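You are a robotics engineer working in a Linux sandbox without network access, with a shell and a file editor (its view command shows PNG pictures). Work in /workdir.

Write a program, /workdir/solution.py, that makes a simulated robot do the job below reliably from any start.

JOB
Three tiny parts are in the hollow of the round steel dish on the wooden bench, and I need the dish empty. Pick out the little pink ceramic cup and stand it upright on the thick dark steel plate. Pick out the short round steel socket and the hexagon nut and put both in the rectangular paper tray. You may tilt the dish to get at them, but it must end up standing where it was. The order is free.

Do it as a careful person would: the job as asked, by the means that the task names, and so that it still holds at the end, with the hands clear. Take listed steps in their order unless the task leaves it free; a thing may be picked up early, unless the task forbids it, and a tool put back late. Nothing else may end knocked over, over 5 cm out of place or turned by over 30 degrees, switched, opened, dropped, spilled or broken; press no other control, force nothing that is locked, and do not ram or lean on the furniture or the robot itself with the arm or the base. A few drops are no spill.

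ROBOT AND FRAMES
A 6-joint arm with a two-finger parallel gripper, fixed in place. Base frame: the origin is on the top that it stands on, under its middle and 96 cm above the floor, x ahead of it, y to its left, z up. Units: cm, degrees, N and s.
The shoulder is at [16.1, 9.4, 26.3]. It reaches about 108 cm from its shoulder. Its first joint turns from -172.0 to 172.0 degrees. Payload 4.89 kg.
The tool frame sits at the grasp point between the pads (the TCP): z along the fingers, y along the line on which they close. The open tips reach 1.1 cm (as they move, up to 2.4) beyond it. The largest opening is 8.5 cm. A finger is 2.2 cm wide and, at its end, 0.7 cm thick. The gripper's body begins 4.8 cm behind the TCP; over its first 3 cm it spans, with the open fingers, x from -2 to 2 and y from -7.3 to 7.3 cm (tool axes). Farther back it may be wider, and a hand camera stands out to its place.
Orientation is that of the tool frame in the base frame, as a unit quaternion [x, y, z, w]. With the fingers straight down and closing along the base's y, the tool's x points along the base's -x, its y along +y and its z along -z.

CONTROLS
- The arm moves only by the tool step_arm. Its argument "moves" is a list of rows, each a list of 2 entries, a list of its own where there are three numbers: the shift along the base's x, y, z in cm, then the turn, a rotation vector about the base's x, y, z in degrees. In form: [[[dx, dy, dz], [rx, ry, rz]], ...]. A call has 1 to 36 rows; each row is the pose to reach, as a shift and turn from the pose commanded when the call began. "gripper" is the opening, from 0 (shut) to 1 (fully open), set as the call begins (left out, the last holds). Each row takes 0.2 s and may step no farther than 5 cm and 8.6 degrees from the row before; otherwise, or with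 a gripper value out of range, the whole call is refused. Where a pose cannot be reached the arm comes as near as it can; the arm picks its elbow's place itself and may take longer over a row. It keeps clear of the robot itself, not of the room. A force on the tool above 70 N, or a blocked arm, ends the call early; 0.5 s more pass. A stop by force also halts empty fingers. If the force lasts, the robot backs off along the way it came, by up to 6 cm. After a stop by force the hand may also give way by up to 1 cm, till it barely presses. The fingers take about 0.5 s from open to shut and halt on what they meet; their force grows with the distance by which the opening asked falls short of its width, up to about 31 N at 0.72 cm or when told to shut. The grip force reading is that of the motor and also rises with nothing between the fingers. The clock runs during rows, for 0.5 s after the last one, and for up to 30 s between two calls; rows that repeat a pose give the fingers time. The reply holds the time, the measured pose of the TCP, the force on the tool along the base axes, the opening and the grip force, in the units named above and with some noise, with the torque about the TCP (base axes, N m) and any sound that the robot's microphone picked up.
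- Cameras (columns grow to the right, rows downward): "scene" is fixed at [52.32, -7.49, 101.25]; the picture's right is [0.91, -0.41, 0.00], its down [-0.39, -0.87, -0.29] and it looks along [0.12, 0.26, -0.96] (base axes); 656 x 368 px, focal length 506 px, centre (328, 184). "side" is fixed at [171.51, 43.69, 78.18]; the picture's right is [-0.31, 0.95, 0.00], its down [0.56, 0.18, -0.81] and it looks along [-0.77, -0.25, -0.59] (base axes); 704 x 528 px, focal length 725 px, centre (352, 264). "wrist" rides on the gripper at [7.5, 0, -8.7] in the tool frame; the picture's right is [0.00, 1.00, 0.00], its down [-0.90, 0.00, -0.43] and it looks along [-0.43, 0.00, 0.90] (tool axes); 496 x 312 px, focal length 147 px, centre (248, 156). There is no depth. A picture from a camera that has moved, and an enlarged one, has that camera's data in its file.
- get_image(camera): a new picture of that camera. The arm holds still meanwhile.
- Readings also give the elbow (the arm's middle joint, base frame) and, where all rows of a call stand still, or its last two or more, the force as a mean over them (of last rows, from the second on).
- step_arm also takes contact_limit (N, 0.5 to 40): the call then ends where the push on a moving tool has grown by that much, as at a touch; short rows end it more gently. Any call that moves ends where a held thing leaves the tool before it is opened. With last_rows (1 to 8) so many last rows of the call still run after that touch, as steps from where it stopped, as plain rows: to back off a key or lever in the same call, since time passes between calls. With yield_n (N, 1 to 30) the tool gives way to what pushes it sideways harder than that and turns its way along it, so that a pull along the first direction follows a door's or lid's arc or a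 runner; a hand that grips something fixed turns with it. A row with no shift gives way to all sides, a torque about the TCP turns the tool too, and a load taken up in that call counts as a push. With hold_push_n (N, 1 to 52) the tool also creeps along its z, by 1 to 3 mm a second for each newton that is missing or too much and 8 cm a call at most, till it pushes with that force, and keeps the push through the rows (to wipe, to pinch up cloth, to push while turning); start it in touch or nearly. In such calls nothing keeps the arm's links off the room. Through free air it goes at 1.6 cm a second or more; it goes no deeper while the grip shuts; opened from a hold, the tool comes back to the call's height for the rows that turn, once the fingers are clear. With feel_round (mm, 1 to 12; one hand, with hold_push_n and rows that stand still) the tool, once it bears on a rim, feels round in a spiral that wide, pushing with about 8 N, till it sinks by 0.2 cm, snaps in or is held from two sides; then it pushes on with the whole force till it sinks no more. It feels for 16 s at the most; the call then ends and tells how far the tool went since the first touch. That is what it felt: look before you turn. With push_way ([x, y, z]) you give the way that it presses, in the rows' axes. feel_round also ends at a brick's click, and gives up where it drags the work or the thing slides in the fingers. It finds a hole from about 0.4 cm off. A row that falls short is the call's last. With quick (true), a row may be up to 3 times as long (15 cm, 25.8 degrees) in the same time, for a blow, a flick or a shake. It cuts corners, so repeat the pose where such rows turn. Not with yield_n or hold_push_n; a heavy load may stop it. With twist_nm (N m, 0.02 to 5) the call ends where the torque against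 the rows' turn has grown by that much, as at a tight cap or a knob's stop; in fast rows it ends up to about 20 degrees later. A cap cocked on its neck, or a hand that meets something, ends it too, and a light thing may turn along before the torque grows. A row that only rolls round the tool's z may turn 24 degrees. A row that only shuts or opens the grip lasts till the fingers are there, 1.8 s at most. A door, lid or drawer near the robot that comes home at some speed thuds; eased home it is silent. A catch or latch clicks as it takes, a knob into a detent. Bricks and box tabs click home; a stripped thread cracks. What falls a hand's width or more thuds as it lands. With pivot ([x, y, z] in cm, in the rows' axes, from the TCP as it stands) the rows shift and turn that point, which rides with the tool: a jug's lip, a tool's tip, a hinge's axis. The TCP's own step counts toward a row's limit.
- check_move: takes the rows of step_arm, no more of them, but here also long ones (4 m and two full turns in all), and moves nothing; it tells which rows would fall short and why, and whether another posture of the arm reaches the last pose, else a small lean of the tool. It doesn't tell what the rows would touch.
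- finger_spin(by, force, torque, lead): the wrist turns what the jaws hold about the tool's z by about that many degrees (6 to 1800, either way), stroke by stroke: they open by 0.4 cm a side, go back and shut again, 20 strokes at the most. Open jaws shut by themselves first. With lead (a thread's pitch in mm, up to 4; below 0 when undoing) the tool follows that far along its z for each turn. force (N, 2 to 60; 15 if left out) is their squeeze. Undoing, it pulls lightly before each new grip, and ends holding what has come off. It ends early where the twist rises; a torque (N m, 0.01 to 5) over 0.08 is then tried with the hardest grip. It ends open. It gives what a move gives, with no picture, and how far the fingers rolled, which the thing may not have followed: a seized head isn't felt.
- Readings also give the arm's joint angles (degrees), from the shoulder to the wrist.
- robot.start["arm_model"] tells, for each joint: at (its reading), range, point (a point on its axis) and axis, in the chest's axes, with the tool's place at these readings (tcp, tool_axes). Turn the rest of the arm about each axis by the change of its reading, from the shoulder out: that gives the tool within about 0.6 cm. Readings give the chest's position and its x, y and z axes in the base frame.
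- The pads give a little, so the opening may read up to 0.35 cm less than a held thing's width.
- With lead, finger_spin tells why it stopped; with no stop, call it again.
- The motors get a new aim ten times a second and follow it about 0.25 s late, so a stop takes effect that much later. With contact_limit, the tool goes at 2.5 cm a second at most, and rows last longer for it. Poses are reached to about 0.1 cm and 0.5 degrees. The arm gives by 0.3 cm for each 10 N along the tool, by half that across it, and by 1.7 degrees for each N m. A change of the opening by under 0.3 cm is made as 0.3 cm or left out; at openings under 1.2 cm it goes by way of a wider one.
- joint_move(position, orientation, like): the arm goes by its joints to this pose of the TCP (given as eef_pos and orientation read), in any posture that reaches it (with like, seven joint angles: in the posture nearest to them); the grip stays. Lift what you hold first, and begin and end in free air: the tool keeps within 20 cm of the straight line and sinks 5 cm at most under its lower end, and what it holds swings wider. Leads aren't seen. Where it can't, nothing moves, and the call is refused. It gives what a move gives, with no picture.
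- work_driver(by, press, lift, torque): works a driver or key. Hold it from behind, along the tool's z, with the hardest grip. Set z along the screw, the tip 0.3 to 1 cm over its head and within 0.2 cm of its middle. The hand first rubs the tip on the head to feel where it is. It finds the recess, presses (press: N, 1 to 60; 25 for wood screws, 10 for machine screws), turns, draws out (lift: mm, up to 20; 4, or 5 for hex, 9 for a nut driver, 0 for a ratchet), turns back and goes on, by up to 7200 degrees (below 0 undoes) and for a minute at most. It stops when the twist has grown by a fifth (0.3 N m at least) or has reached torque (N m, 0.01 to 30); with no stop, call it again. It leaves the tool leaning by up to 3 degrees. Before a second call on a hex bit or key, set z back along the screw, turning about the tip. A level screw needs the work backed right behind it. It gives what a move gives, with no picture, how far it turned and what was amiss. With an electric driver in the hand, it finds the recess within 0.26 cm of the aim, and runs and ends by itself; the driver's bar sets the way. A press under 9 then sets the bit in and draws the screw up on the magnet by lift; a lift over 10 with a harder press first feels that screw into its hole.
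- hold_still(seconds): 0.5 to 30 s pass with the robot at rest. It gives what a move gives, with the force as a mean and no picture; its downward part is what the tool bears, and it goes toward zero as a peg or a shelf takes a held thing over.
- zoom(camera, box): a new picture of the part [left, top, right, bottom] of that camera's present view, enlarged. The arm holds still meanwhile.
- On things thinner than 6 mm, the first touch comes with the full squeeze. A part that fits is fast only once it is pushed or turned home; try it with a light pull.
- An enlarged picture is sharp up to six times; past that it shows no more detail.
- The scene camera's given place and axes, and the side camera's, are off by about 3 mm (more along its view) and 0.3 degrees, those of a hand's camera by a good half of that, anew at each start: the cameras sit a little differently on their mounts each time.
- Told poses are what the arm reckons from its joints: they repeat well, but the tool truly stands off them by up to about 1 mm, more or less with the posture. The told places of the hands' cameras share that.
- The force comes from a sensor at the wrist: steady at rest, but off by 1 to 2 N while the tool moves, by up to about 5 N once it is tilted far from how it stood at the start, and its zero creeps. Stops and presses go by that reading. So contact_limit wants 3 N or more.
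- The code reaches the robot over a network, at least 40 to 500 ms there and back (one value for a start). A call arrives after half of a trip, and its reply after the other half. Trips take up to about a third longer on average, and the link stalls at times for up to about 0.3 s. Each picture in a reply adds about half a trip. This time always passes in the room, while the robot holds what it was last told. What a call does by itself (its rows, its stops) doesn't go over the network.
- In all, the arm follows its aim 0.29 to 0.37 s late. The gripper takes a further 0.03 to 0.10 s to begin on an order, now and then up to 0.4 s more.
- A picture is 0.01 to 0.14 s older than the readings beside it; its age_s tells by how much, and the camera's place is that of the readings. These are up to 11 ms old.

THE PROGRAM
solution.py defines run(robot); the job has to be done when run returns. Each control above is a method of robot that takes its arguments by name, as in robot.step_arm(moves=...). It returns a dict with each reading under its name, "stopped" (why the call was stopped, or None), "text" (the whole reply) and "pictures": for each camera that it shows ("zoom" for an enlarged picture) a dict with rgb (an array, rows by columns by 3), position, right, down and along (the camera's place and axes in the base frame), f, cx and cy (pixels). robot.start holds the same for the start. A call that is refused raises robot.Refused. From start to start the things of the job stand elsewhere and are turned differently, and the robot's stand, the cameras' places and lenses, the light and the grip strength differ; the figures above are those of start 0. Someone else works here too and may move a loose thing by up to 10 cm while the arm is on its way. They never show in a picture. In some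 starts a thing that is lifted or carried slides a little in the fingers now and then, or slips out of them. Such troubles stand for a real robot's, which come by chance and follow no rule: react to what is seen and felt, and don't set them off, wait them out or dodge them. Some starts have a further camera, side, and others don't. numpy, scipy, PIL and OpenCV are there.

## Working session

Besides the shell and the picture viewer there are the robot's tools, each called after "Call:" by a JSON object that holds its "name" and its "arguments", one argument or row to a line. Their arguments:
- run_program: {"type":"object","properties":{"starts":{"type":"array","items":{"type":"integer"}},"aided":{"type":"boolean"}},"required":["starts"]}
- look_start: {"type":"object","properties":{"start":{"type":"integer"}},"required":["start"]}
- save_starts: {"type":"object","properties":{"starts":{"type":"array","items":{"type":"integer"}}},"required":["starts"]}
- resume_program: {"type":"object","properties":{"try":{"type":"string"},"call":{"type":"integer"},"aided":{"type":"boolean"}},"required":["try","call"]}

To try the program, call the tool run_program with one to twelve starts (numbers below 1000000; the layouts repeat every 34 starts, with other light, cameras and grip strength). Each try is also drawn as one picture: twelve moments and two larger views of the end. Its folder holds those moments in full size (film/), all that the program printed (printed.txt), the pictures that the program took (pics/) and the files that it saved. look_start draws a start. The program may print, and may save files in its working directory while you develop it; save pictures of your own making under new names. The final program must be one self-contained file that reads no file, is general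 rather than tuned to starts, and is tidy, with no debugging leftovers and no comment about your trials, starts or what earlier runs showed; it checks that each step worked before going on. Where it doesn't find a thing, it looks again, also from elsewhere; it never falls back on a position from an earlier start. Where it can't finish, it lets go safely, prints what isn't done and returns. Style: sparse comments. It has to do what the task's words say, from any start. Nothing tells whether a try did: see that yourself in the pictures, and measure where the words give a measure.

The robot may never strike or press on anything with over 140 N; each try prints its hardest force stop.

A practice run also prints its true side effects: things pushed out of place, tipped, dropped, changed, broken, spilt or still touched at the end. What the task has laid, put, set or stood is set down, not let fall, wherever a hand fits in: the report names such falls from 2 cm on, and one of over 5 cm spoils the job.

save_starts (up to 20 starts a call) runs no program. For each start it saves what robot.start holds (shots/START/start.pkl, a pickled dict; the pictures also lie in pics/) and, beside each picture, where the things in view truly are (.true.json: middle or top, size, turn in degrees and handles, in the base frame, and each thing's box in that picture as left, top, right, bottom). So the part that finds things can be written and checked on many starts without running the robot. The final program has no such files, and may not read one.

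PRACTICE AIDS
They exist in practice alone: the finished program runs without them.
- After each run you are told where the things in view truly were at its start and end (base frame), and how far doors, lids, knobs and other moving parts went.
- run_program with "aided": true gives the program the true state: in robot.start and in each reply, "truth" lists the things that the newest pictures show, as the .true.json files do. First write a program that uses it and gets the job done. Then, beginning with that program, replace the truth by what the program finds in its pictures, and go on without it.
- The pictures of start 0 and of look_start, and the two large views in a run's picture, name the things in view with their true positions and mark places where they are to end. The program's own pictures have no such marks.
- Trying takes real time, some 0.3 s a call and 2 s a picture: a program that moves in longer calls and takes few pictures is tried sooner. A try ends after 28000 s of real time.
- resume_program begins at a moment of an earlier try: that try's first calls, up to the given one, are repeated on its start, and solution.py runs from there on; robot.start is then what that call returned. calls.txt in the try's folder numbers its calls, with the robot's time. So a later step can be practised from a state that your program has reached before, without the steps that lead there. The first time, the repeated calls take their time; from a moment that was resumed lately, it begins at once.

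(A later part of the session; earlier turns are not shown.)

```bash
cd /workdir && cat p_view.py p_find.py
```

```text
class View:
    """A picture with its camera."""

    def __init__(self, picture):
        self.rgb = np.asarray(picture["rgb"], np.float32)
        self.eye = np.array(picture["position"], float)
        self.axes = np.array([picture[k] for k in ("right", "down", "along")], float)
        self.f, self.centre = float(picture["f"]), np.array([picture["cx"], picture["cy"]]) - 0.5
        self.size = np.array(self.rgb.shape[1::-1])
        self.fields = {}

    def project(self, points):
        local = (points - self.eye) @ self.axes.T
        return self.centre + self.f * local[..., :2] / np.maximum(local[..., 2:], 1e-3)

    def cast(self, pixels, z):
        rays = (np.asarray(pixels) - self.centre) / self.f @ self.axes[:2] + self.axes[2]
        return self.eye + rays * (z - self.eye[2]) / np.minimum(rays[..., 2:], -1e-3)

    def scale(self, point):
        """Pixels to the centimetre at this point."""
        return self.f / max((point[:3] - self.eye) @ self.axes[2], 1)

    def shows(self, points):
        pixels = self.project(points)
        return ((pixels >= 0) & (pixels <= self.size - 1)).all(-1)

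    def read(self, image, points, outside=0):
        return sample(image, self.project(points), outside)

    @cached_property
    def tint(self):
        """Log brightness, warmth (red over blue) and rosiness (red and blue over green)."""
        r, g, b = np.log(cv2.GaussianBlur(self.rgb, (0, 0), 0.7) + 12).transpose(2, 0, 1)
        return np.dstack([(r + g + b) / 3, r - b, 0.6 * r + 0.4 * b - g])

    @cached_property
    def wood_tint(self):
        tint = self.tint.reshape(-1, 3)
        warm = tint[(tint[:, 1] > 0.2) & (tint[:, 0] > 4.2) & (tint[:, 2] < 0.15)]
        if len(warm) < 50:
            return np.array([5.0, 0.4, 0.03])
        return np.median(warm[warm[:, 1] > 0.7 * np.percentile(warm[:, 1], 90)], axis=0)

    @cached_property
    def wood(self):
        """From 0 for grey, dark or coloured things to 1 for the bench top."""
        light, warmth, rose = (self.tint - self.wood_tint).transpose(2, 0, 1)
        cues = [(warmth + 0.24) / 0.14, (light + 1.0) / 0.3, (0.2 - rose) / 0.08]
        return np.clip(np.min(cues, axis=0), 0, 1).astype(np.float32)

    @cached_property
    def pink(self):
        return np.clip((self.tint[..., 2] - 0.06) / 0.08, 0, 1)

    def edges(self, blur):
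        """Sharp edges as doubled angles, blurred by so many pixels."""
        blur = 0 if blur < 0.6 else 2 ** (round(2 * np.log2(blur)) / 2)
        if 0 not in self.fields:
            image = self.tint * np.float32([1, 1.5, 2.5])
            gx, gy = (cv2.Sobel(image, cv2.CV_32F, k, 1 - k) / 8 for k in (1, 0))
            energy = (gx * gx + gy * gy).sum(2)
            floor = 6 * np.percentile(energy, 30) + 1e-4
            field = np.dstack([(gx * gx - gy * gy).sum(2), (2 * gx * gy).sum(2)])
            self.fields[0] = field / (energy + 0.6 * cv2.GaussianBlur(energy, (0, 0), 3) + floor)[..., None]
        if blur not in self.fields:
            self.fields[blur] = cv2.GaussianBlur(self.fields[0], (0, 0), blur)
        return self.fields[blur]

    def support(self, outline, blur):
        """How well edges of the picture follow outlines, given as points and strokes."""
        points, strokes = outline
        pixels = self.project(points)
        dx, dy = np.moveaxis(self.project(points + 0.01 * strokes) - pixels, -1, 0)
        field = sample(self.edges(blur * self.scale(points.reshape(-1, 3).mean(0))), pixels)
        length = np.hypot(dx, dy) + 1e-9
        return ((field[..., 0] * (dy * dy - dx * dx) - field[..., 1] * 2 * dx * dy) / length).sum(-1) / length.sum(-1)


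def sample(image, pixels, outside=0):
    count = pixels.size // 2
    table = np.zeros((count // 256 + 1, 256, 2), np.float32)
    table.reshape(-1, 2)[:count] = np.clip(pixels, -9, 9999).reshape(-1, 2)
    values = cv2.remap(image, table, None, cv2.INTER_LINEAR, borderValue=(outside,) * 3)
    return values.reshape(256 * len(table), -1)[:count].reshape(pixels.shape[:-1] + image.shape[2:])


def grid(centre, half, step):
    x, y = (np.arange(-h, h + step / 2, step) for h in np.broadcast_to(half, 2))
    return centre + np.stack(np.broadcast_arrays(x[None], y[:, None], 0.0), -1)


def joined(outlines):
    return tuple(np.concatenate(column, -2) for column in zip(*outlines))


def circle(centre, radius, count):
    angles = np.arange(count) * 360 / count
    return centre + radius * unit(angles), unit(angles + 90) * 2 * np.pi * radius / count


def line(a, b, count):
    stroke = np.subtract(b, a) / count
    points = np.linspace(a + stroke / 2, b - stroke / 2, count, axis=-2)
    return points, np.broadcast_to(stroke[..., None, :], points.shape)


def rectangle(centre, yaw, half, corner):
    sides = []
    for k in range(4):
        middle = centre + half[k % 2] * unit(yaw + 90 * k)
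        reach = (half[1 - k % 2] - corner) * unit(yaw + 90 * k + 90)
        sides.append(line(middle - reach, middle + reach, int(6 * half[1 - k % 2])))
    return joined(sides)


DISH_FLOOR, DISH_RIM = (6.2, 1.4), (7.38, 4.2)
PLATE_HALF, PLATE_TOP = (8.0, 4.5), 1.2
TRAY_HALF, TRAY_TOP, TRAY_FLOOR = (6.5, 5.0), 5.0, 0.4
JUG_FOOT, JUG_RIM, JUG_HANDLE = (4.6, 0.0), (5.9, 14.5), 10.5
RIMS = {"dish": DISH_RIM[1], "plate": PLATE_TOP, "tray": TRAY_TOP}


def holder_outline(kind, place):
    """A place is x, y, the height of the bench and the turn."""
    foot, yaw = place[:3], place[3]
    if kind == "dish":
        return joined(circle(foot + z * UP, r, 80) for r, z in (DISH_FLOOR, DISH_RIM))
    if kind == "plate":
        return rectangle(foot + PLATE_TOP * UP, yaw, PLATE_HALF, 0.1)
    return rectangle(foot + TRAY_TOP * UP, yaw, np.subtract(TRAY_HALF, 0.1), 1.0)


def beyond(kind, points, place):
    """How far points lie outside a holder's rim, seen from above."""
    d = points - place[:3]
    if kind == "dish":
        return np.hypot(d[..., 0], d[..., 1]) - DISH_RIM[0]
    half = PLATE_HALF if kind == "plate" else TRAY_HALF
    return np.maximum(abs(d @ unit(place[3])) - half[0], abs(d @ unit(place[3] + 90)) - half[1])


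def hidden(holders, eye, points, margin):
    """Which points the holders hide from this eye."""
    rays = (eye - points) / (eye - points)[..., 2:]
    gaps = [beyond(kind, points + rays * np.maximum(place[2] + height - points[..., 2:], 0), place)
            for kind, place in holders.items() for height in np.linspace(0, RIMS[kind], 3)]
    return np.min(gaps, axis=0) < margin


def specks(views, holders, cells, margin):
    """Which cells of a grid are in sight, and are not wood in any view that has them in sight."""
    sights = np.array([view.shows(cells) & ~hidden(holders, view.eye, cells, margin) for view in views])
    wood = np.array([ndimage.minimum_filter(view.read(view.wood, cells, 1), 3) > 0.5 for view in views])
    return sights.any(0) & ~(sights & wood).any(0)


def best(fits):
    return max(fits, key=lambda fit: fit[0])


def climb(score, start, steps):
    """A nearby maximum of score over the entries whose step is not zero."""
    free = np.diag(steps)[np.flatnonzero(steps)]
    simplex = np.r_[np.zeros((1, len(free))), np.eye(len(free))]
    top = optimize.minimize(lambda u: -score(start + u @ free), simplex[0], method="Nelder-Mead",
                            options=dict(initial_simplex=simplex, xatol=0.04, fatol=1e-3, maxfev=150))
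    return -top.fun, start + top.x @ free


def peaks(scores, count, spacing):
    tops = np.flatnonzero(scores == ndimage.maximum_filter(scores, spacing))
    return [np.unravel_index(k, scores.shape) for k in tops[np.argsort(-scores.flat[tops])[:count]]]


def fit_holder(kind, views, place, free_height=False, blurs=(0.5, 0.2, 0.06)):
    for blur in blurs:
        steps = (blur + 0.05) * np.array([1, 1, 3 * free_height, 8 * (kind != "dish")])
        score, place = climb(lambda p: np.mean([v.support(holder_outline(kind, p), blur) for v in views]),
                             place, steps)
    return score, place


def find_holder(kind, views, centre, radius, heights, others=()):
    """The best match as (score, place): the edges of its rim, with wood round it and none inside."""
    patch, guesses = grid(np.zeros(3), 10.4, 0.4), []
    for z in heights:
        cells = grid(np.r_[centre[:2], z + RIMS[kind]], radius + 10, 0.4)
        wood = np.mean([v.read(v.wood, cells, 0.5) for v in views], axis=0)
        edges = [np.mean([v.support((cells[..., None, :], unit(a)), 0.3) for v in views], axis=0) for a in (0, 45)]
        free = flat_distance(cells.T, centre).T < radius
        for other in set(others) - {kind}:
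            free &= beyond(other, cells, others[other]) > 2
        for yaw in [0] if kind == "dish" else range(0, 180, 6):
            out = beyond(kind, patch, np.array([0, 0, 0, yaw]))
            rim, facing = np.exp(-(out / 0.3) ** 2), np.arctan2(*np.gradient(out))
            follows = sum(cv2.filter2D(edge, -1, -wave(2 * facing) * rim / rim.sum())
                          for edge, wave in zip(edges, (np.cos, np.sin)))
            ring, inside = abs(out - 1) < 0.7, abs(out + 1.3) < 1
            apart = 0.6 + 0.4 * cv2.filter2D(wood, -1, ring / ring.sum() - inside / inside.sum())
            match = follows * apart * free
            guesses += [(match[k], apart[k], np.r_[cells[k][:2], z, yaw]) for k in peaks(match, 4, 25)]
    fits, tried = [], []
    for _, apart, place in sorted(guesses, key=lambda g: -g[0]):
        if len(tried) < 4 and all(flat_distance(place, p) > 5 for p in tried):
            tried.append(place)
            score, place = fit_holder(kind, views, place, len(heights) > 1)
            fits.append((score * apart, place))
    return best(fits)


def find_bench(views, z, centre):
    """Its four sides as (outward direction, offset), and those that may have the wall behind them."""
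    cells = grid(np.r_[centre[:2], z], 80, 0.4)
    tops, borders, holes = [], [], []
    for view in views:
        seen = ndimage.binary_erosion(view.shows(cells), iterations=2)
        wood, light = view.read(view.wood, cells) > 0.5, view.read(view.tint, cells, 9)[..., 0]
        labels, count = ndimage.label(ndimage.binary_opening(wood, iterations=3))
        if count:
            top = ndimage.binary_fill_holes(labels == 1 + np.bincount(labels.flat)[1:].argmax())
            tops.append(cells[top])
            borders.append(cells[top & seen & ~ndimage.binary_erosion(top)])
        dots = (light == ndimage.minimum_filter(light, 9)) & (light < view.wood_tint[0] - 0.7)
        holes += [p for p in cells[dots] if view.read(view.wood, circle(p, 1.6, 12)[0], 0.8).min() > 0.5]
    top, border = np.concatenate(tops), np.concatenate(borders)
    yaw = max(np.arange(0, 180, 0.25), key=lambda a: (np.histogram(border @ unit(a), 500, (-200, 200))[0] ** 2).sum())
    sides = []
    for n in unit(yaw + np.arange(0, 360, 90)):
        outermost, edge = np.percentile(top @ n, 99.9), border @ n
        edge = edge[abs(edge - outermost) < 2.5]
        sides.append((n, np.percentile(edge, 35) if len(edge) > 40 else outermost))
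    # The dog holes run along the front edge.
    counts = [sum(offset - hole @ n < 11 for hole in holes) for n, offset in sides]
    front = int(np.argmax(counts))
    return sides, [sides[front - 2]] if counts[front] >= 2 else sides


def lens_error(view, tcp, rotation):
    """How far the wrist camera sits from its told place, by the outline of the open fingers."""
    corners = np.array([[1.1, 4.95, 0.3], [1.1, 4.95, 1.1], [1.1, 4.25, 1.1], [-1.1, 4.25, 1.1], [-1.1, 4.25, -2.4]])
    points, strokes = joined(line(a * [1, side, 1], b * [1, side, 1], 10)
                             for side in (-1, 1) for a, b in zip(corners, corners[1:]))
    error = np.zeros(3)
    for blur in (0.3, 0.12, 0.04):
        score, error = climb(lambda e: view.support((tcp + (points - e) @ rotation.T, strokes @ rotation.T), blur),
                             error, np.full(3, blur))
    return score, error


def find_jug(views, holders):
    """The clear jug shows as wood that is a little darker and greener inside its outline than outside."""
    feet, spokes = grid(holders["dish"][:3], 50, 0.8).reshape(-1, 3), unit(np.arange(0, 360, 12))
    feet = feet[np.all([beyond(kind, feet, place) > 4 for kind, place in holders.items()], axis=0), None]
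    stands = {}
    for view in views:
        facing = ((view.eye - feet) * (spokes - 0.09 * UP)).sum(-1, keepdims=True) > JUG_FOOT[0]
        outline = feet + np.where(facing, *(r * spokes + z * UP for r, z in (JUG_FOOT, JUG_RIM)))
        shade = np.dstack([cv2.GaussianBlur(view.tint @ np.float32([1, 0, 5]), (0, 0), 0.8), view.wood])
        inner, outer = (view.read(shade, outline + side * spokes) for side in (-0.9, 0.9))
        on_wood = np.minimum(inner[..., 1], outer[..., 1]) > 0.7
        contrast = np.clip((outer - inner)[..., 0] / 0.15, -1, 1) * on_wood
        terms = np.mean([contrast, on_wood], axis=-1) * on_wood.mean(-1)
        # Of the pictures from one stand, only the one that shows most of a place counts.
        earlier = stands.get(tuple(view.eye.round()), terms)
        stands[tuple(view.eye.round())] = np.where(terms[1] > earlier[1], terms, earlier)
    evidence, weight = sum(stands.values())
    scores = evidence / (weight + 0.6)
    return scores.max(), feet[scores.argmax(), 0]
```

```bash
cd /workdir && cat p_part.py
```

```text
# Profiles as (distance from the middle, radius), and the radii of the bore at both ends.
SHAPES = {"cup": ([(-2.3, 0.87), (0.5, 0.87), (1.35, 0.69), (2.3, 0.58)], (0.63, 0.34)),
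          "socket": ([(-1.35, 0.88), (1.35, 0.88)], (0.63, 0.63)),
          "nut": ([(-0.33, 0.85), (0.33, 0.85)], (0.42, 0.42))}
# Points spread through a part's core: across in cm, along in half lengths.
CORE = 0.55 * np.sqrt((np.arange(30) % 7 + 0.5) / 7)[:, None] * unit(137.5 * np.arange(30))
CORE[:, 2] = np.linspace(-0.7, 0.7, 30)


def half_length(kind):
    return SHAPES[kind][0][-1][0]


def girth_radius(kind):
    return SHAPES[kind][0][0][1]


@dataclass
class Part:
    """Yaw is the way a lying part's top points, or the way a flat of a standing part faces."""
    kind: str
    foot: np.ndarray
    yaw: float
    lying: bool
    score: float = 0.0

    @property
    def rise(self):
        return girth_radius(self.kind) if self.lying else half_length(self.kind)

    @property
    def middle(self):
        return self.foot + self.rise * UP

    @property
    def axes(self):
        ahead, left = unit(self.yaw), unit(self.yaw + 90)
        return np.array([-UP, left, ahead] if self.lying else [ahead, left, UP])

    def span(self, skew):
        """Its width between fingers that are turned by this much from lying along it."""
        across, along = abs(unit(skew)[:2])
        return 1.8 * across + 2 * half_length(self.kind) * along

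    def distance(self, points):
        """From its side to these points, seen from above."""
        d = (points - self.foot) * [1, 1, 0]
        reach = self.lying * max(half_length(self.kind) - 0.5, 0)
        d = d - np.clip(d @ unit(self.yaw), -reach, reach)[..., None] * unit(self.yaw)
        return np.linalg.norm(d, axis=-1) - 0.95


def ring(radius, axes, hexagon):
    """Spokes, normals and strokes of a circle or a hexagon round the third axis."""
    angles = np.arange(7.5, 360, 15)
    facing = np.round(angles / 60) * 60 if hexagon else angles
    spokes = radius * unit(angles) / np.cos(np.radians(angles - facing))[:, None]
    return spokes @ axes, unit(facing) @ axes, radius * np.radians(15) * unit(facing + 90) @ axes


def part_outline(kind, middle, axes, eye):
    (profile, bores), pieces = SHAPES[kind], []
    for (height, radius), bore in zip((profile[0], profile[-1]), bores):
        centre = middle[..., None, :] + height * axes[2]
        end_seen = height * (eye - centre) @ axes[2] > 0
        spokes, normals, strokes = ring(radius, axes, kind == "nut")
        seen = end_seen | (((eye - centre - spokes) * normals).sum(-1) > 0)
        pieces.append((centre + spokes, strokes * seen[..., None]))
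        if end_seen.any():
            spokes, _, strokes = ring(bore, axes, kind == "socket")
            pieces.append((centre + spokes, strokes * end_seen[..., None]))
    if kind != "nut":
        side = np.cross(eye - middle, axes[2])
        ribs = [sign * side / (np.linalg.norm(side, axis=-1, keepdims=True) + 1e-9) for sign in (-1, 1)]
    else:
        ribs = [1.1 * spoke for spoke in unit(np.arange(90, 271, 60)) @ axes if axes[0, 2] < -0.9]
    for rib in ribs:
        corners = [middle + height * axes[2] + radius * rib for height, radius in profile]
        pieces += [line(a, b, 7) for a, b in zip(corners, corners[1:])]
    return joined(pieces)


def likeness(views, kind, middle, axes, blur):
    """How well a part of this kind would explain the views, by its edges and by its colour or its glints."""
    core, scores = middle[..., None, :] + CORE * [1, 1, half_length(kind)] @ axes, []
    shine = 0.2 if kind == "socket" and abs(axes[2, 2]) < 0.3 else 0.12
    for view in views:
        pink = view.read(view.pink, core).mean(-1)
        glints = np.minimum(view.read(view.tint, core)[..., 0].std(-1) / shine, 1)
        edges = view.support(part_outline(kind, middle, axes, view.eye), blur)
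        scores.append(edges * (pink if kind == "cup" else glints * (1 - 0.7 * pink)))
    best_two = np.sort(scores, axis=0)[-2:]
    return 0.75 * best_two[0] + 0.25 * best_two[-1]


def fit_part(views, part, blurs=(0.12, 0.04)):
    def moved(place, score=0.0):
        return Part(part.kind, place[:3], place[3], part.lying, score)

    place = np.r_[part.foot, part.yaw]
    for blur in blurs:
        steps = (blur + 0.03) * np.array([1, 1, 0, 100 * (part.lying or part.kind != "cup")])
        score, place = climb(lambda p: likeness(views, part.kind, moved(p).middle, moved(p).axes, blur), place, steps)
    return moved(place, score)


def candidates(views, kind, feet):
    """The best fits of one kind of part, standing and lying, at any of these points."""
    found, turns = [], ([0], range(0, 360, 20)) if kind == "cup" else ([0, 20, 40], range(0, 180, 20))
    for lying, yaws in zip((False, True), turns) if len(feet) else ():
        trials = [Part(kind, feet, yaw, lying) for yaw in yaws]
        scores = np.array([likeness(views, kind, t.middle, t.axes, 0.16) for t in trials])
        for _ in range(2):
            turn, k = np.unravel_index(scores.argmax(), scores.shape)
            flips = (0, 180) if lying and kind == "cup" else (0,)
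            found += [fit_part(views, Part(kind, feet[k], yaws[turn] + flip, lying)) for flip in flips]
            scores[:, np.linalg.norm(feet - feet[k], axis=1) < 1.5] = -1
    return found
```

```bash
cd /workdir && cat p_job.py
```

```text
FLOORS = {"dish": DISH_FLOOR[1], "plate": PLATE_TOP, "tray": TRAY_FLOOR, "bench": 0.0}
TARGETS = {"cup": "plate", "socket": "tray", "nut": "tray"}
HOVER, ARM_GAP, TIGHT = 10.5, 0.8, -0.15
# Least match scores.
HOLDER_FOUND, HOLDER_SEEN, JUG_FOUND, JUG_SEEN, PART_SEEN = 0.43, 0.3, 0.42, 0.25, 0.22
PART_FOUND = {"dish": 0.22, "plate": 0.29, "tray": 0.25, "bench": 0.23}


class Bench:
    """What is known to stand on the bench."""

    def __init__(self):
        self.z, self.jug = None, None
        self.holders, self.parts = {}, {}
        self.sides, self.walls, self.mirages = [], [], []
        self.first_views, self.first_holders = [], {}

    def holder_of(self, point):
        return next((k for k, place in self.holders.items() if beyond(k, point, place) < -0.3), "bench")

    def kinds_in(self, holder):
        return [kind for kind, part in self.parts.items() if self.holder_of(part.foot) == holder]

    def done(self, kind):
        return kind in self.kinds_in(TARGETS[kind]) and not (kind == "cup" and self.parts[kind].lying)

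    def bare(self, cells, margin):
        """Which cells of a grid lie this far from the edges and the holders, on wood that had no marks."""
        gaps = [offset - cells @ n for n, offset in self.sides]
        gaps += [beyond(kind, cells, place) for kind, place in self.holders.items()]
        if self.jug is not None:
            gaps.append(np.linalg.norm(cells - self.jug, axis=-1) - 9)
        marks = ndimage.binary_dilation(specks(self.first_views, self.first_holders, cells, 1), iterations=3)
        return ~marks & (np.min(gaps, axis=0) > margin)

    def new_spots(self, views, centre, radius):
        """Where small things have come to lie on bare wood, nearest first."""
        cells = grid(np.r_[centre[:2], self.z], radius, 0.3)
        labels, count = ndimage.label(self.bare(cells, 0.5) & specks(views, self.holders, cells + 0.6 * UP, 0.5))
        blobs = [cells[labels == k + 1] for k in range(count)]
        spots = [blob.mean(0) for blob in blobs if len(blob) >= 5 and np.ptp(blob, axis=0).max() < 7]
        return sorted(spots, key=lambda spot: flat_distance(spot, centre))

    def identify(self, views, kinds, feet, sure):
        """The parts that the views show at any of these points, each place given to its best match."""
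        found = {}
        fits = [part for kind in kinds for part in candidates(views, kind, feet)
                if part.score > sure and all(flat_distance(part.foot, spot) > 0.6 for spot in self.mirages)]
        for part in sorted(fits, key=lambda p: -p.score):
            if part.kind not in found and all(p.distance(part.foot) > 0.4 for p in found.values()):
                found[part.kind] = part
        return found

    def room(self, pose, width, skip=None):
        """The least gap between the hand and what rises from the bench."""
        rotation = tool_axes(pose[3:])
        points, tip = pose[:3] + hand_points(width) @ rotation.T, pose[:3] + TIP * rotation[:, 2]
        height, gaps = points[:, 2] - self.z, []
        for kind, place in self.holders.items():
            out = beyond(kind, points, place)
            if kind == "plate":
                gaps.append(np.maximum(out, 8 * (height - PLATE_TOP) + 1))
            else:
                # The whole hand stays on one side of the sloping wall.
                inward = np.interp(height, [FLOORS[kind], RIMS[kind]], [-1.25, -0.3]) - out
                gaps.append(np.maximum(inward if beyond(kind, tip, place) < -0.8 else -inward - 0.7, height - RIMS[kind]))
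        for part in self.parts.values():
            if part.kind != skip:
                gaps.append(np.maximum(part.distance(points), points[:, 2] - part.foot[2] - 2 * part.rise))
        if self.jug is not None:
            # The side of the handle isn't known, so all of its reach counts as a tight place.
            out = np.interp(flat_distance(points.T, self.jug), [0, 7, JUG_HANDLE, 99], [-7, 0, 0.3, 89])
            gaps.append(np.maximum(out, height - JUG_RIM[1]))
        return np.min(gaps)

    def entry(self, pose, width, skip=None):
        """Where to come down for this pose, as (room, pose): under a rim the fingers slide in from the side."""
        shifts = (0, -2, 2) if self.holder_of(pose[:3]) == "bench" else (0,)
        starts = [shifted(pose, shift * unit(pose[3])) for shift in shifts]
        return best((min(1.2, *(self.room(raised(start, start[2] + dz), width, skip) for dz in range(5))), start)
                    for start in starts)

    def arm_gap(self, pose, links):
        """The least gap between the arm and the things, or between arm or hand and the wall."""
        hand = pose[:3] + hand_points(FULL_OPEN) @ tool_axes(pose[3:]).T
        centres, radii = map(np.array, zip(*links))
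        things = [(beyond(kind, centres, place), RIMS[kind]) for kind, place in self.holders.items()]
        if self.jug is not None:
            things.append((flat_distance(centres.T, self.jug) - JUG_HANDLE, JUG_RIM[1]))
        gaps = [np.hypot(out.clip(0), (centres[:, 2] - self.z - top).clip(0)) - radii for out, top in things]
        gaps += [offset - np.r_[hand @ n, centres @ n + radii] for n, offset in self.walls]
        return np.concatenate(gaps).min()


@dataclass
class Hold:
    """A part in the fingers, with its middle and axes in the tool frame."""
    kind: str
    lay: bool
    grasp: np.ndarray
    width: float
    middle: np.ndarray
    axes: np.ndarray

    @classmethod
    def of(cls, part, grasp, width=1.8):
        rotation = tool_axes(grasp[3:])
        return cls(part.kind, part.lying, grasp, width, (part.middle - grasp[:3]) @ rotation, part.axes @ rotation)

    @property
    def opening(self):
        return round(self.width + 1.1, 1)

    @property
    def upright_pitch(self):
        """The hand's pitch at which the part would stand; None if it can't be stood from this grip."""
        x, y, z = self.axes[2]
        pitch = np.degrees(np.arctan2(-x, -z))
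        return pitch if abs(y) < 0.3 and abs(pitch) < 52 else None

    def resting(self, spot, angles):
        """The pose at which the part, or else the hand, meets the ground at this spot."""
        rotation = tool_axes(angles)
        middle, steep = rotation @ self.middle, min(abs(rotation[2] @ self.axes[2]), 1)
        part_below = girth_radius(self.kind) * np.sqrt(1 - steep ** 2) + half_length(self.kind) * steep - middle[2]
        hand_below = -(hand_points(self.width) @ rotation[2]).min()
        return np.r_[(spot - middle)[:2], spot[2] + max(part_below, hand_below), angles]


def grasp_pose(part, heading, pitch, shift):
    """The pads' lowest corner stays just off the ground, and their overlap is centred on the part."""
    gap, tilt = 0.15 + 0.12 * part.rise, np.radians(abs(pitch)) + 1e-6
    bite = part.rise + 0.15 - gap
    ahead = min(bite / np.sin(tilt), 2.2) / np.cos(tilt) / 2 - bite * np.tan(tilt)
    side = 1 if pitch >= 0 else -1
    corner = part.foot + gap * UP + (shift - side * ahead) * unit(heading)
    if part.kind == "cup" and part.lying:
        corner -= 0.3 * (unit(part.yaw) @ unit(heading)) * unit(heading)
    return np.r_[corner - tool_axes([heading, pitch, 0]) @ [1.1 * side, 0, TIP], heading, pitch, 0]


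class Job:
    def __init__(self, robot):
        self.robot, self.arm, self.bench = robot, Arm(robot), Bench()
        self.mount = View(robot.start["pictures"]["wrist"]), self.arm.pose[:3], self.arm.rotation
        self.lens_error, self.hold = np.zeros(3), None
        self.last_held, self.lost_at, self.snags, self.fallen = {}, {}, [], set()
        self.tries = dict.fromkeys(TARGETS, 0)

    # Moving

    def posture_gap(self, pose):
        links = self.arm.links(pose)
        return self.bench.arm_gap(pose, links) if links else -np.inf

    def way_to(self, goal):
        """The lowest way that stays in reach and off everything, as a list of poses; None if there is none."""
        bench, here, width = self.bench, self.arm.pose, round(self.arm.width, 1)
        room = min(1.8, bench.room(here, width) - 0.2, bench.room(goal, width) - 0.2)
        gap = min(ARM_GAP - 0.4, self.posture_gap(here) - 0.3)
        for inward, level in itertools.product((0, 12), (HOVER, 14, 20, 26)):
            up, over = (raised(p, max(p[2], bench.z + level)) for p in (here, goal))
            stops = [up, *(shifted(p, -inward * unit(self.arm.azimuth(p))) for p in (up, over)), over, goal]
            way = [a for a, b in itertools.pairwise(stops) if abs(a - b).max() > 0.5 < abs(a - here).max()] + [goal]
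            poses = [p for a, b in zip([here] + way, way) for p in self.arm.path(a, b, 3)]
            if all(bench.room(p, width) >= room for p in poses) and all(self.posture_gap(p) >= gap for p in poses[::2]):
                return way
        return None

    def feasible(self, options, width, skip=None):
        """The options (cost, pose) that leave hand and arm room, cheapest first."""
        rated = [(cost + 1.5 * max(0, 1 - room), pose) for cost, pose in options
                 if (room := self.bench.room(pose, width, skip)) > TIGHT]
        rated.sort(key=lambda option: option[0])
        return (option for option in rated if self.posture_gap(option[1]) > ARM_GAP)

    def approach(self, options, width, skip=None):
        """Go to the best option, or hover over it if it lies low; None if there is no way to any."""
        for _, pose in itertools.islice(self.feasible(options, width, skip), 40):
            room, entry = self.bench.entry(pose, width, skip)
            way = room > TIGHT and self.way_to(raised(entry, max(pose[2], self.bench.z + HOVER)))
            if way and self.arm.can_pass(*way, pose):
                for point in way:
                    self.go(point, 2.5 if self.hold else 3.5)
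                return pose
        return None

    def reach(self, pose, stride, **options):
        """False if the hand met something on the way."""
        arrived = self.arm.move(pose, stride, **options)
        if self.hold:
            self.last_held[self.hold.kind] = self.arm.pose[:3]
            if self.arm.width < 0.5:
                self.fallen.add(self.hold.kind)
                self.hold = None
                raise Trouble("it slipped from the fingers")
        elif not arrived:
            self.snags.append(pose)
        if self.arm.blocked:
            self.bench.walls = [(n, offset - 2) for n, offset in self.bench.walls]
            raise Trouble("the arm met something")
        return arrived

    def go(self, pose, stride, **options):
        if not self.reach(pose, stride, **options):
            raise Trouble("a move was cut short")

    def rise(self):
        if self.arm.pose[2] < self.bench.z + HOVER - 0.5:
            self.reach(raised(self.arm.pose, self.bench.z + HOVER), 1.5)

    # Looking

    def picture(self, point=None, radius=None):
        """A wrist picture, enlarged round the point if a radius is given."""
        rotation = self.arm.rotation
        if radius is None:
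            view = View(self.robot.get_image(camera="wrist")["pictures"]["wrist"])
        else:
            first, tcp, axes = self.mount
            point = tcp + axes @ ((point[:3] - self.arm.pose[:3]) @ rotation)
            half = max(radius * first.scale(point), 20)
            middle = np.clip(first.project(point), 8, first.size - 8)
            box = np.clip([middle - half, middle + half], 0, first.size)
            view = View(self.robot.zoom(camera="wrist", box=[int(v) for v in box.flat])["pictures"]["zoom"])
        view.eye += rotation @ self.lens_error
        return view

    def look(self, point, radius=None, others=(), height=22, back=4, apart=7):
        """Take a picture of this place from a stand that differs from the other views'."""
        out, point, options = self.arm.azimuth(point), np.r_[point[:2], self.bench.z + 1], []
        for pitch, roll in itertools.product((0, 10, 20, 30, 40, -12, -24), (0, -12, 12, -24, 24)):
            rotation = tool_axes([out, pitch, roll])
            for side, behind, above in itertools.product((-4, 4, 0, -9, 9), (0, 5, 10, 16, 24, -6, -12), (0, 5, 12)):
                lens = point + side * unit(out + 90) - (back + behind) * unit(out) + (height + above) * UP
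                x, y, z = (point - lens) @ rotation
                if 0 < -x / z < 0.36 and abs(y / z) < 0.5 and all(flat_distance(lens, v.eye) > apart for v in others):
                    cost = 0.1 * (abs(abs(side) - 4) + abs(behind) + above) + 0.02 * (abs(pitch) + abs(roll))
                    pose = np.r_[lens - rotation @ LENS, out, pitch, roll]
                    if pose[2] > self.bench.z + HOVER and self.bench.room(pose, FULL_OPEN) > 1.5:
                        cost += 2 * hidden(self.bench.holders, lens, circle(point, 1, 6)[0], 0).mean()
                        options.append((cost + 0.002 * flat_distance(pose, self.arm.pose), pose))
        if self.approach(options, FULL_OPEN) is None:
            raise Unreachable("there is no stand to look from")
        return self.picture(point, radius)

    def look_round(self, point, radius, count, **options):
        """Pictures from so many stands, or at least from two."""
        views = []
        while len(views) < count:
            try:
                views.append(self.look(point, radius, views, **options))
            except Unreachable:
                if len(views) < 2:
                    raise
                break
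        return views

    def scene(self):
        return View(self.robot.get_image(camera="scene")["pictures"]["scene"])

    def map_bench(self, views):
        bench = self.bench
        bench.first_views, bench.first_holders = views, dict(bench.holders)
        bench.sides, walls = find_bench(views, bench.z, bench.holders["dish"])
        bench.walls = [(n, offset) for n, offset in walls if offset - self.arm.hub @ n > 15]
        score, jug = find_jug(views, bench.holders)
        bench.jug = jug if score > JUG_SEEN else None
        return score, jug

    def find_dish(self):
        """Find the dish, and by it the height of the bench; returns the wide views taken."""
        bench, views = self.bench, [View(self.robot.start["pictures"]["scene"])]
        centre = views[0].cast(views[0].centre, 0)
        for turn in (15, -15, 0, None):
            score, dish = best(find_holder("dish", [view], centre, 75, range(-20, 13, 4)) for view in views[-2:])
            if score > HOLDER_FOUND:
                bench.z, bench.holders["dish"] = dish[2], dish
                self.map_bench(views)
                if self.arm.pose[2] < bench.z + 20:
                    self.go(raised(self.arm.pose, bench.z + 21), 3.5)
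                self.arm.grip(FULL_OPEN)
                views.append(self.look(dish, height=33))
                self.calibrate(views[-1])
                close = self.look_round(dish, 12, 2, height=28)
                score, dish = best(fit_holder("dish", close, dish + [0, 0, dz, 0], True) for dz in (-3, -1.5, 0, 1.5))
                if score > HOLDER_FOUND:
< truncated lines 290-366 >
...       bench.parts = {kind: part for kind, part in bench.parts.items() if kind not in expected} | found
        return found

    def scan(self, kind, centre, strictness):
        """Look for a part on the open bench: widely first, then closely at whatever is new."""
        bench, views = self.bench, self.look_round(centre, 19, 3, height=28, apart=11)
        for spot in bench.new_spots(views, centre, 21)[:8] + [np.r_[centre[:2], bench.z]]:
            feet = grid(spot, 2.7, 0.3).reshape(-1, 3)
            gaps = [beyond(holder, feet, place) for holder, place in bench.holders.items()]
            feet = feet[np.min(gaps + [part.distance(feet) - 0.5 for part in bench.parts.values()], axis=0) > 0]
            with suppress(Unreachable):
                views = self.look_round(spot, 6, 3) if len(feet) else []
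                if found := bench.identify(views, [kind], feet, strictness * PART_FOUND["bench"]):
                    return found
        return {}

    def locate(self, kind):
        """Look where the part was last, then in all holders, then round them."""
        bench, known = self.bench, self.bench.parts.get(kind)
        near = known.foot if known else self.last_held.get(kind, bench.holders["dish"][:3])
        places = [(-0.3 if known else 8, "bench", near)]
        for holder, place in bench.holders.items():
            distance = beyond(holder, near, place)
            places += [(distance, holder, place), (distance + 30, "bench", place)]
        places.sort(key=lambda p: p[0])
        # A part that leans on something or is half hidden fits its outline poorly.
        for strictness, (_, holder, place) in itertools.product((1, 0.65), places):
            with suppress(Unreachable):
                if holder == "bench":
                    bench.parts.pop(kind, None)
                    bench.parts.update(self.scan(kind, place, 0.65 if kind == "cup" else strictness))
                else:
                    self.inspect(holder, [k for k in TARGETS if k == kind or k not in bench.parts], strictness)
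                if kind in bench.kinds_in(holder):
                    return bench.parts[kind]
        return None

    def measure_hold(self):
        """See how the part sits in the fingers; returns by how much that has changed."""
        hold, tcp, rotation = self.hold, self.arm.pose[:3], self.arm.rotation
        if hold.kind == "nut":
            return 0
        views = [self.picture(tcp + rotation @ hold.middle, 4.5)]

        def changed(down, ahead, tilt):
            turn = Rotation.from_euler("y", tilt, degrees=True).as_matrix()
            return hold.middle - down * rotation[2] + [ahead, 0, 0], hold.axes @ turn.T

        def score(change, blur):
            middle, axes = changed(*change)
            doubt = 0.01 * abs(change[0]) + 0.5 * change[1] ** 2 + 0.0015 * min(abs(change[2]), 40)
            return likeness(views, hold.kind, tcp + rotation @ middle, axes @ rotation.T, blur) - doubt

        tilts = np.arange(-20, 21, 10)
        if hold.lay and hold.kind == "cup":
            tilts = np.r_[-35, tilts, 35, tilts + 180]
        guesses = [np.array([down, 0, tilt]) for down in np.arange(-0.6, 2.5, 0.2) for tilt in tilts]
        guesses.sort(key=lambda change: -score(change, 0.08))
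        match, (down, _, tilt) = best(climb(lambda c: score(c, 0.04), guess, [0.1, 0.1, 4]) for guess in guesses[:4])
        if match < PART_SEEN:
            return 0
        down, tilt = down * (abs(down) > 0.5), tilt * (abs(tilt) > 8)
        hold.middle, hold.axes = changed(down, 0, tilt)
        return abs(down) + 0.05 * abs(tilt)

    # Handling

    def plate_options(self, hold):
        """Spots beside the weld bead."""
        place = self.bench.holders["plate"]
        for u, v, turn in itertools.product(np.linspace(-6, 6, 9), (-2.5, 2.5), (0, -25, 25, -60, 60, -90, 90)):
            spot = place[:3] + u * unit(place[3]) + v * unit(place[3] + 90) + PLATE_TOP * UP
            if hold.upright_pitch is not None:
                angles = [self.arm.azimuth(spot) + turn, hold.upright_pitch, 0]
                yield 0.004 * abs(turn) + 0.012 * u * u, hold.resting(spot, angles)

    def tray_options(self, hold):
        place, now = self.bench.holders["tray"], self.arm.pose[3]
        out, pitch = self.arm.azimuth(place), hold.grasp[4] if abs(hold.grasp[4]) < 20 else 0
        shifts = [u * unit(place[3]) + v * unit(place[3] + 90) for u in (-2.4, 0, 2.4) for v in (-1.8, 0, 1.8)]
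        shifts = [s for s in shifts if all(p.distance(place[:3] + s) > 1.7 for p in self.bench.parts.values())]
        leans = [(0, 0)] + [(lean, way) for lean in (9, 17, 25) for way in (90, 135, 180, 225, 270)]
        for (lean, way), heading in itertools.product(leans, place[3] + np.arange(0, 360, 30)):
            turn = np.radians(out + way - heading)
            angles = [heading, lean * np.cos(turn) if lean else pitch, lean * np.sin(turn)]
            pose = hold.resting(place[:3] + TRAY_FLOOR * UP, angles)
            cost = 0.03 * lean + 0.002 * abs(wrap(heading - out)) + 0.001 * abs(wrap(heading - now))
            for shift in shifts:
                yield cost + 0.3 * (not shift.any()), shifted(pose, shift)

    def can_turn_up(self, cup):
        """Whether a lying cup leaves ample room for a grip that is steep enough to stand it up."""
        steep = [(0, grasp_pose(cup, cup.yaw + turn, pitch, 0)) for turn, pitch in ((0, -52), (180, 46))]
        return any(cost == 0 for cost, _ in self.feasible(steep, 3.3))

    def bench_options(self, hold):
        """Free spots to stand the cup on, or else to lay it on for a better grip."""
        cells, pitch = grid(self.bench.holders["dish"][:3], 42, 1), hold.upright_pitch
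        for spot in cells[::4, ::4][self.bench.bare(cells, 7)[::4, ::4]]:
            out, radius = self.arm.azimuth(spot), flat_distance(spot, self.arm.hub)
            for turn in (0, -45, 45, -90, 90) if 42 < radius < 75 else ():
                angles = [out + turn, pitch or 0, 0]
                laid = Part("cup", spot, bearing(tool_axes(angles) @ hold.axes[2]), True)
                if pitch is not None or self.can_turn_up(laid):
                    cost = 0.03 * abs(radius - 56) + 0.02 * flat_distance(spot, hold.grasp) + 0.003 * abs(turn)
                    yield cost, hold.resting(spot, angles)

    def grip_cost(self, part, heading, pitch):
        """What is left to do with a part after it has been taken this way."""
        if part.kind != "cup":
            return 0.02 * abs(pitch) if abs(pitch) < 25 else np.inf
        hold = Hold.of(part, grasp_pose(part, heading, pitch, 0))
        option = next(self.feasible(self.plate_options(hold), hold.opening, "cup"), None)
        if option:
            return 0.02 * abs(pitch) + option[0]
        return 0.02 * abs(pitch) + (np.inf if not part.lying else 6 if hold.upright_pitch is None else 3)

    def grasp_options(self, part, skew):
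        out, costs = self.arm.azimuth(part.foot), {}
        if part.lying:
            turns = {skew, 180 - skew, 180 + skew, -skew % 360}
            pitches = (0, 12, -12, 22, -22) + (() if skew else (40, 46, -45, -52, -58))
            shifts = np.arange(-4, 5) * 0.3
        else:
            turns, pitches, shifts = range(0, 360, 10), (0, 8, 16, 24, 31, 37, 42, -8, -16), np.arange(-2, 3) * 0.3
        for turn, pitch in itertools.product(turns, pitches):
            heading, key = part.yaw + turn, (turn * part.lying, pitch)
            if key not in costs:
                costs[key] = self.grip_cost(part, heading, pitch)
            off_flats = abs(wrap(turn - 30, 60)) * (part.kind == "nut" and not part.lying)
            snags = sum(flat_distance(snag, part.foot) < 5 and abs(wrap(snag[3:5] - [heading, pitch])).max() < 15
                        for snag in self.snags)
            cost = costs[key] + 0.002 * abs(wrap(heading - out)) + 0.015 * off_flats + 4 * snags
            for shift in shifts if cost < np.inf else ():
                yield cost + 0.9 * abs(shift), grasp_pose(part, heading, pitch, shift)

    def pick(self, part):
        arm = self.arm
        for skew, spare in [(0, 1.5), (0, 0.8)] + [(90, 1.0), (18, 0.7), (72, 0.7)] * part.lying:
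            opening = round(part.span(skew) + spare, 1)
            arm.grip(opening)
            grasp = self.approach(self.grasp_options(part, skew), opening, part.kind)
            if grasp is not None:
                break
        else:
            raise Trouble("there is no room for the fingers")
        sideways = self.bench.entry(grasp, opening, part.kind)[1] - grasp
        self.close_in(part, grasp, sideways)
        arm.grip(0)
        if arm.width < 0.5:
            self.bench.mirages.append(part.foot)
        if not part.span(90 * (skew > 45)) - 0.5 < arm.width < part.span(skew) + 0.4:
            raise Trouble("the fingers missed it")
        self.hold = Hold.of(part, arm.pose, round(arm.width, 1))
        self.hold.middle[1] = 0
        del self.bench.parts[part.kind]
        self.bench.mirages.clear()
        if sideways.any():
            self.go(raised(arm.pose + sideways, arm.pose[2] + 0.3), 0.5)
        self.rise()
        middle = self.hold.middle
        if self.measure_hold() and np.linalg.norm(self.hold.middle - middle) > 1:
            raise Trouble("it slid in the fingers")

    def close_in(self, part, grasp, sideways):
        """Lower the open fingers round a part while watching that it stays."""
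        # A part that is found again just where it was lost from sight may only be hidden from the hand.
        insist = part.kind in self.lost_at and flat_distance(self.lost_at.pop(part.kind), part.foot) < 0.4
        for above in (2 * part.rise + 1.5, 0):
            if not self.reach(raised(grasp + sideways, grasp[2] + above), 1, contact_limit=4):
                if self.arm.pose[2] > grasp[2] + part.rise:
                    raise Trouble("the hand met something")
                grasp[2] = self.arm.pose[2] + 0.15
                self.go(grasp + sideways, 1)
            view, across = self.picture(part.middle, 4), self.arm.rotation[:, 1]
            seen = fit_part([view], part)
            shift = np.linalg.norm(view.project(seen.middle) - view.project(part.middle)) / view.scale(part.middle)
            if seen.score > 0.6 * PART_SEEN and shift < 0.5:
                grasp[:3] += (seen.foot - part.foot) @ across * across
            elif not insist:
                self.lost_at[part.kind] = part.foot
                raise Trouble("it is not seen where it was")
        if sideways.any():
            self.go(grasp, 0.5, contact_limit=4)
        if part.rise < 1:
            # A low part needs the tips right by the ground, so that is found by touch.
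            self.arm.move(shifted(grasp, -0.6 * UP), 0.2, contact_limit=3)
            self.arm.move(shifted(self.arm.pose, 0.25 * UP))

    def put(self):
        hold, holder, confirmed = self.hold, TARGETS[self.hold.kind], False
        for tolerance in (0.4, 0.4, 0.7, 1.0, 1.3):
            pose = self.approach((self.plate_options if holder == "plate" else self.tray_options)(hold), hold.opening)
            if pose is None:
                break
            slid = self.measure_hold()
            moved = 0 if confirmed else self.track(holder, [self.picture(self.bench.holders[holder], 15)])
            confirmed = moved > 3 and self.refind(holder) < 1
            if moved < tolerance and not slid and self.set_down(pose):
                return
        pose = self.approach(self.bench_options(hold), hold.opening) if holder == "plate" else None
        if pose is None or not self.set_down(pose):
            raise Trouble("it could not be set down")

    def set_down(self, pose):
        """False, with the part still held, if the ground isn't felt at about the height of this pose."""
        if self.reach(raised(pose, pose[2] + 2.1), 1, contact_limit=4):
            self.lower_and_open(pose[2] - 2)
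        self.withdraw()
        return not self.hold

    def lower_and_open(self, lowest):
        arm, hold = self.arm, self.hold
        if self.reach(raised(arm.pose, lowest), 0.25, contact_limit=3):
            return
        spot, axis = arm.pose[:3] + arm.rotation @ hold.middle, arm.rotation @ hold.axes[2]
        spot[2] = self.bench.z + FLOORS[self.bench.holder_of(spot)]
        arm.move(raised(arm.pose, arm.pose[2] + 0.12))
        arm.grip(hold.opening)
        self.hold = None
        self.last_held[hold.kind] = spot
        self.fallen.discard(hold.kind)
        self.bench.parts[hold.kind] = Part(hold.kind, spot, bearing(axis), bool(axis[2] < 0.7))

    def withdraw(self):
        self.rise()
        if not self.hold:
            self.arm.grip(FULL_OPEN)

    def let_go(self):
        """Put a held part back where it was taken, or else where it is, and get the open hand clear."""
        for attempt in range(4):
            with suppress(Trouble, self.robot.Refused):
                if self.hold:
                    self.rise()
                    if attempt < 2:
                        self.approach([(0, self.hold.grasp)], self.hold.opening)
                    self.lower_and_open(self.bench.z)
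                elif self.arm.width < FULL_OPEN - 0.5:
                    self.arm.grip(max(self.arm.width + 0.8, 2.9))
                self.withdraw()
                if not self.hold:
                    return

    # The job

    def is_due(self, kind):
        """A part that fell into its place is taken up once more and set down, if the fingers fit."""
        tries = self.tries[kind]
        return tries < 8 if not self.bench.done(kind) else kind in self.fallen and tries < 4

    def transfer(self, kind):
        part = self.locate(kind)
        if part is None:
            self.tries[kind] += 3
            raise Trouble("it was not found")
        if self.is_due(kind):
            self.pick(part)
            self.put()
            if self.bench.done(kind):
                self.inspect(TARGETS[kind], [kind])

    def check(self):
        """Look into every holder once more."""
        self.inspect("dish", TARGETS, 1.15)
        for holder in ("plate", "tray"):
            self.inspect(holder, [])

    def work(self):
        self.survey()
        while due := [kind for kind in TARGETS if self.is_due(kind)]:
            kind = min(due, key=lambda k: self.tries[k] // 3)
            try:
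                self.transfer(kind)
                if not any(map(self.is_due, TARGETS)):
                    self.check()
            except (Trouble, self.robot.Refused) as trouble:
                print(f"The {kind}: {trouble}.")
                self.let_go()
            self.tries[kind] += 1


def run(robot):
    job = Job(robot)
    try:
        job.work()
    except (Trouble, robot.Refused) as trouble:
        print(f"Stopped: {trouble}.")
    left = [kind for kind in TARGETS if not job.bench.done(kind)]
    print(f"Not in place: {', '.join(left)}." if left else "Done.")
```

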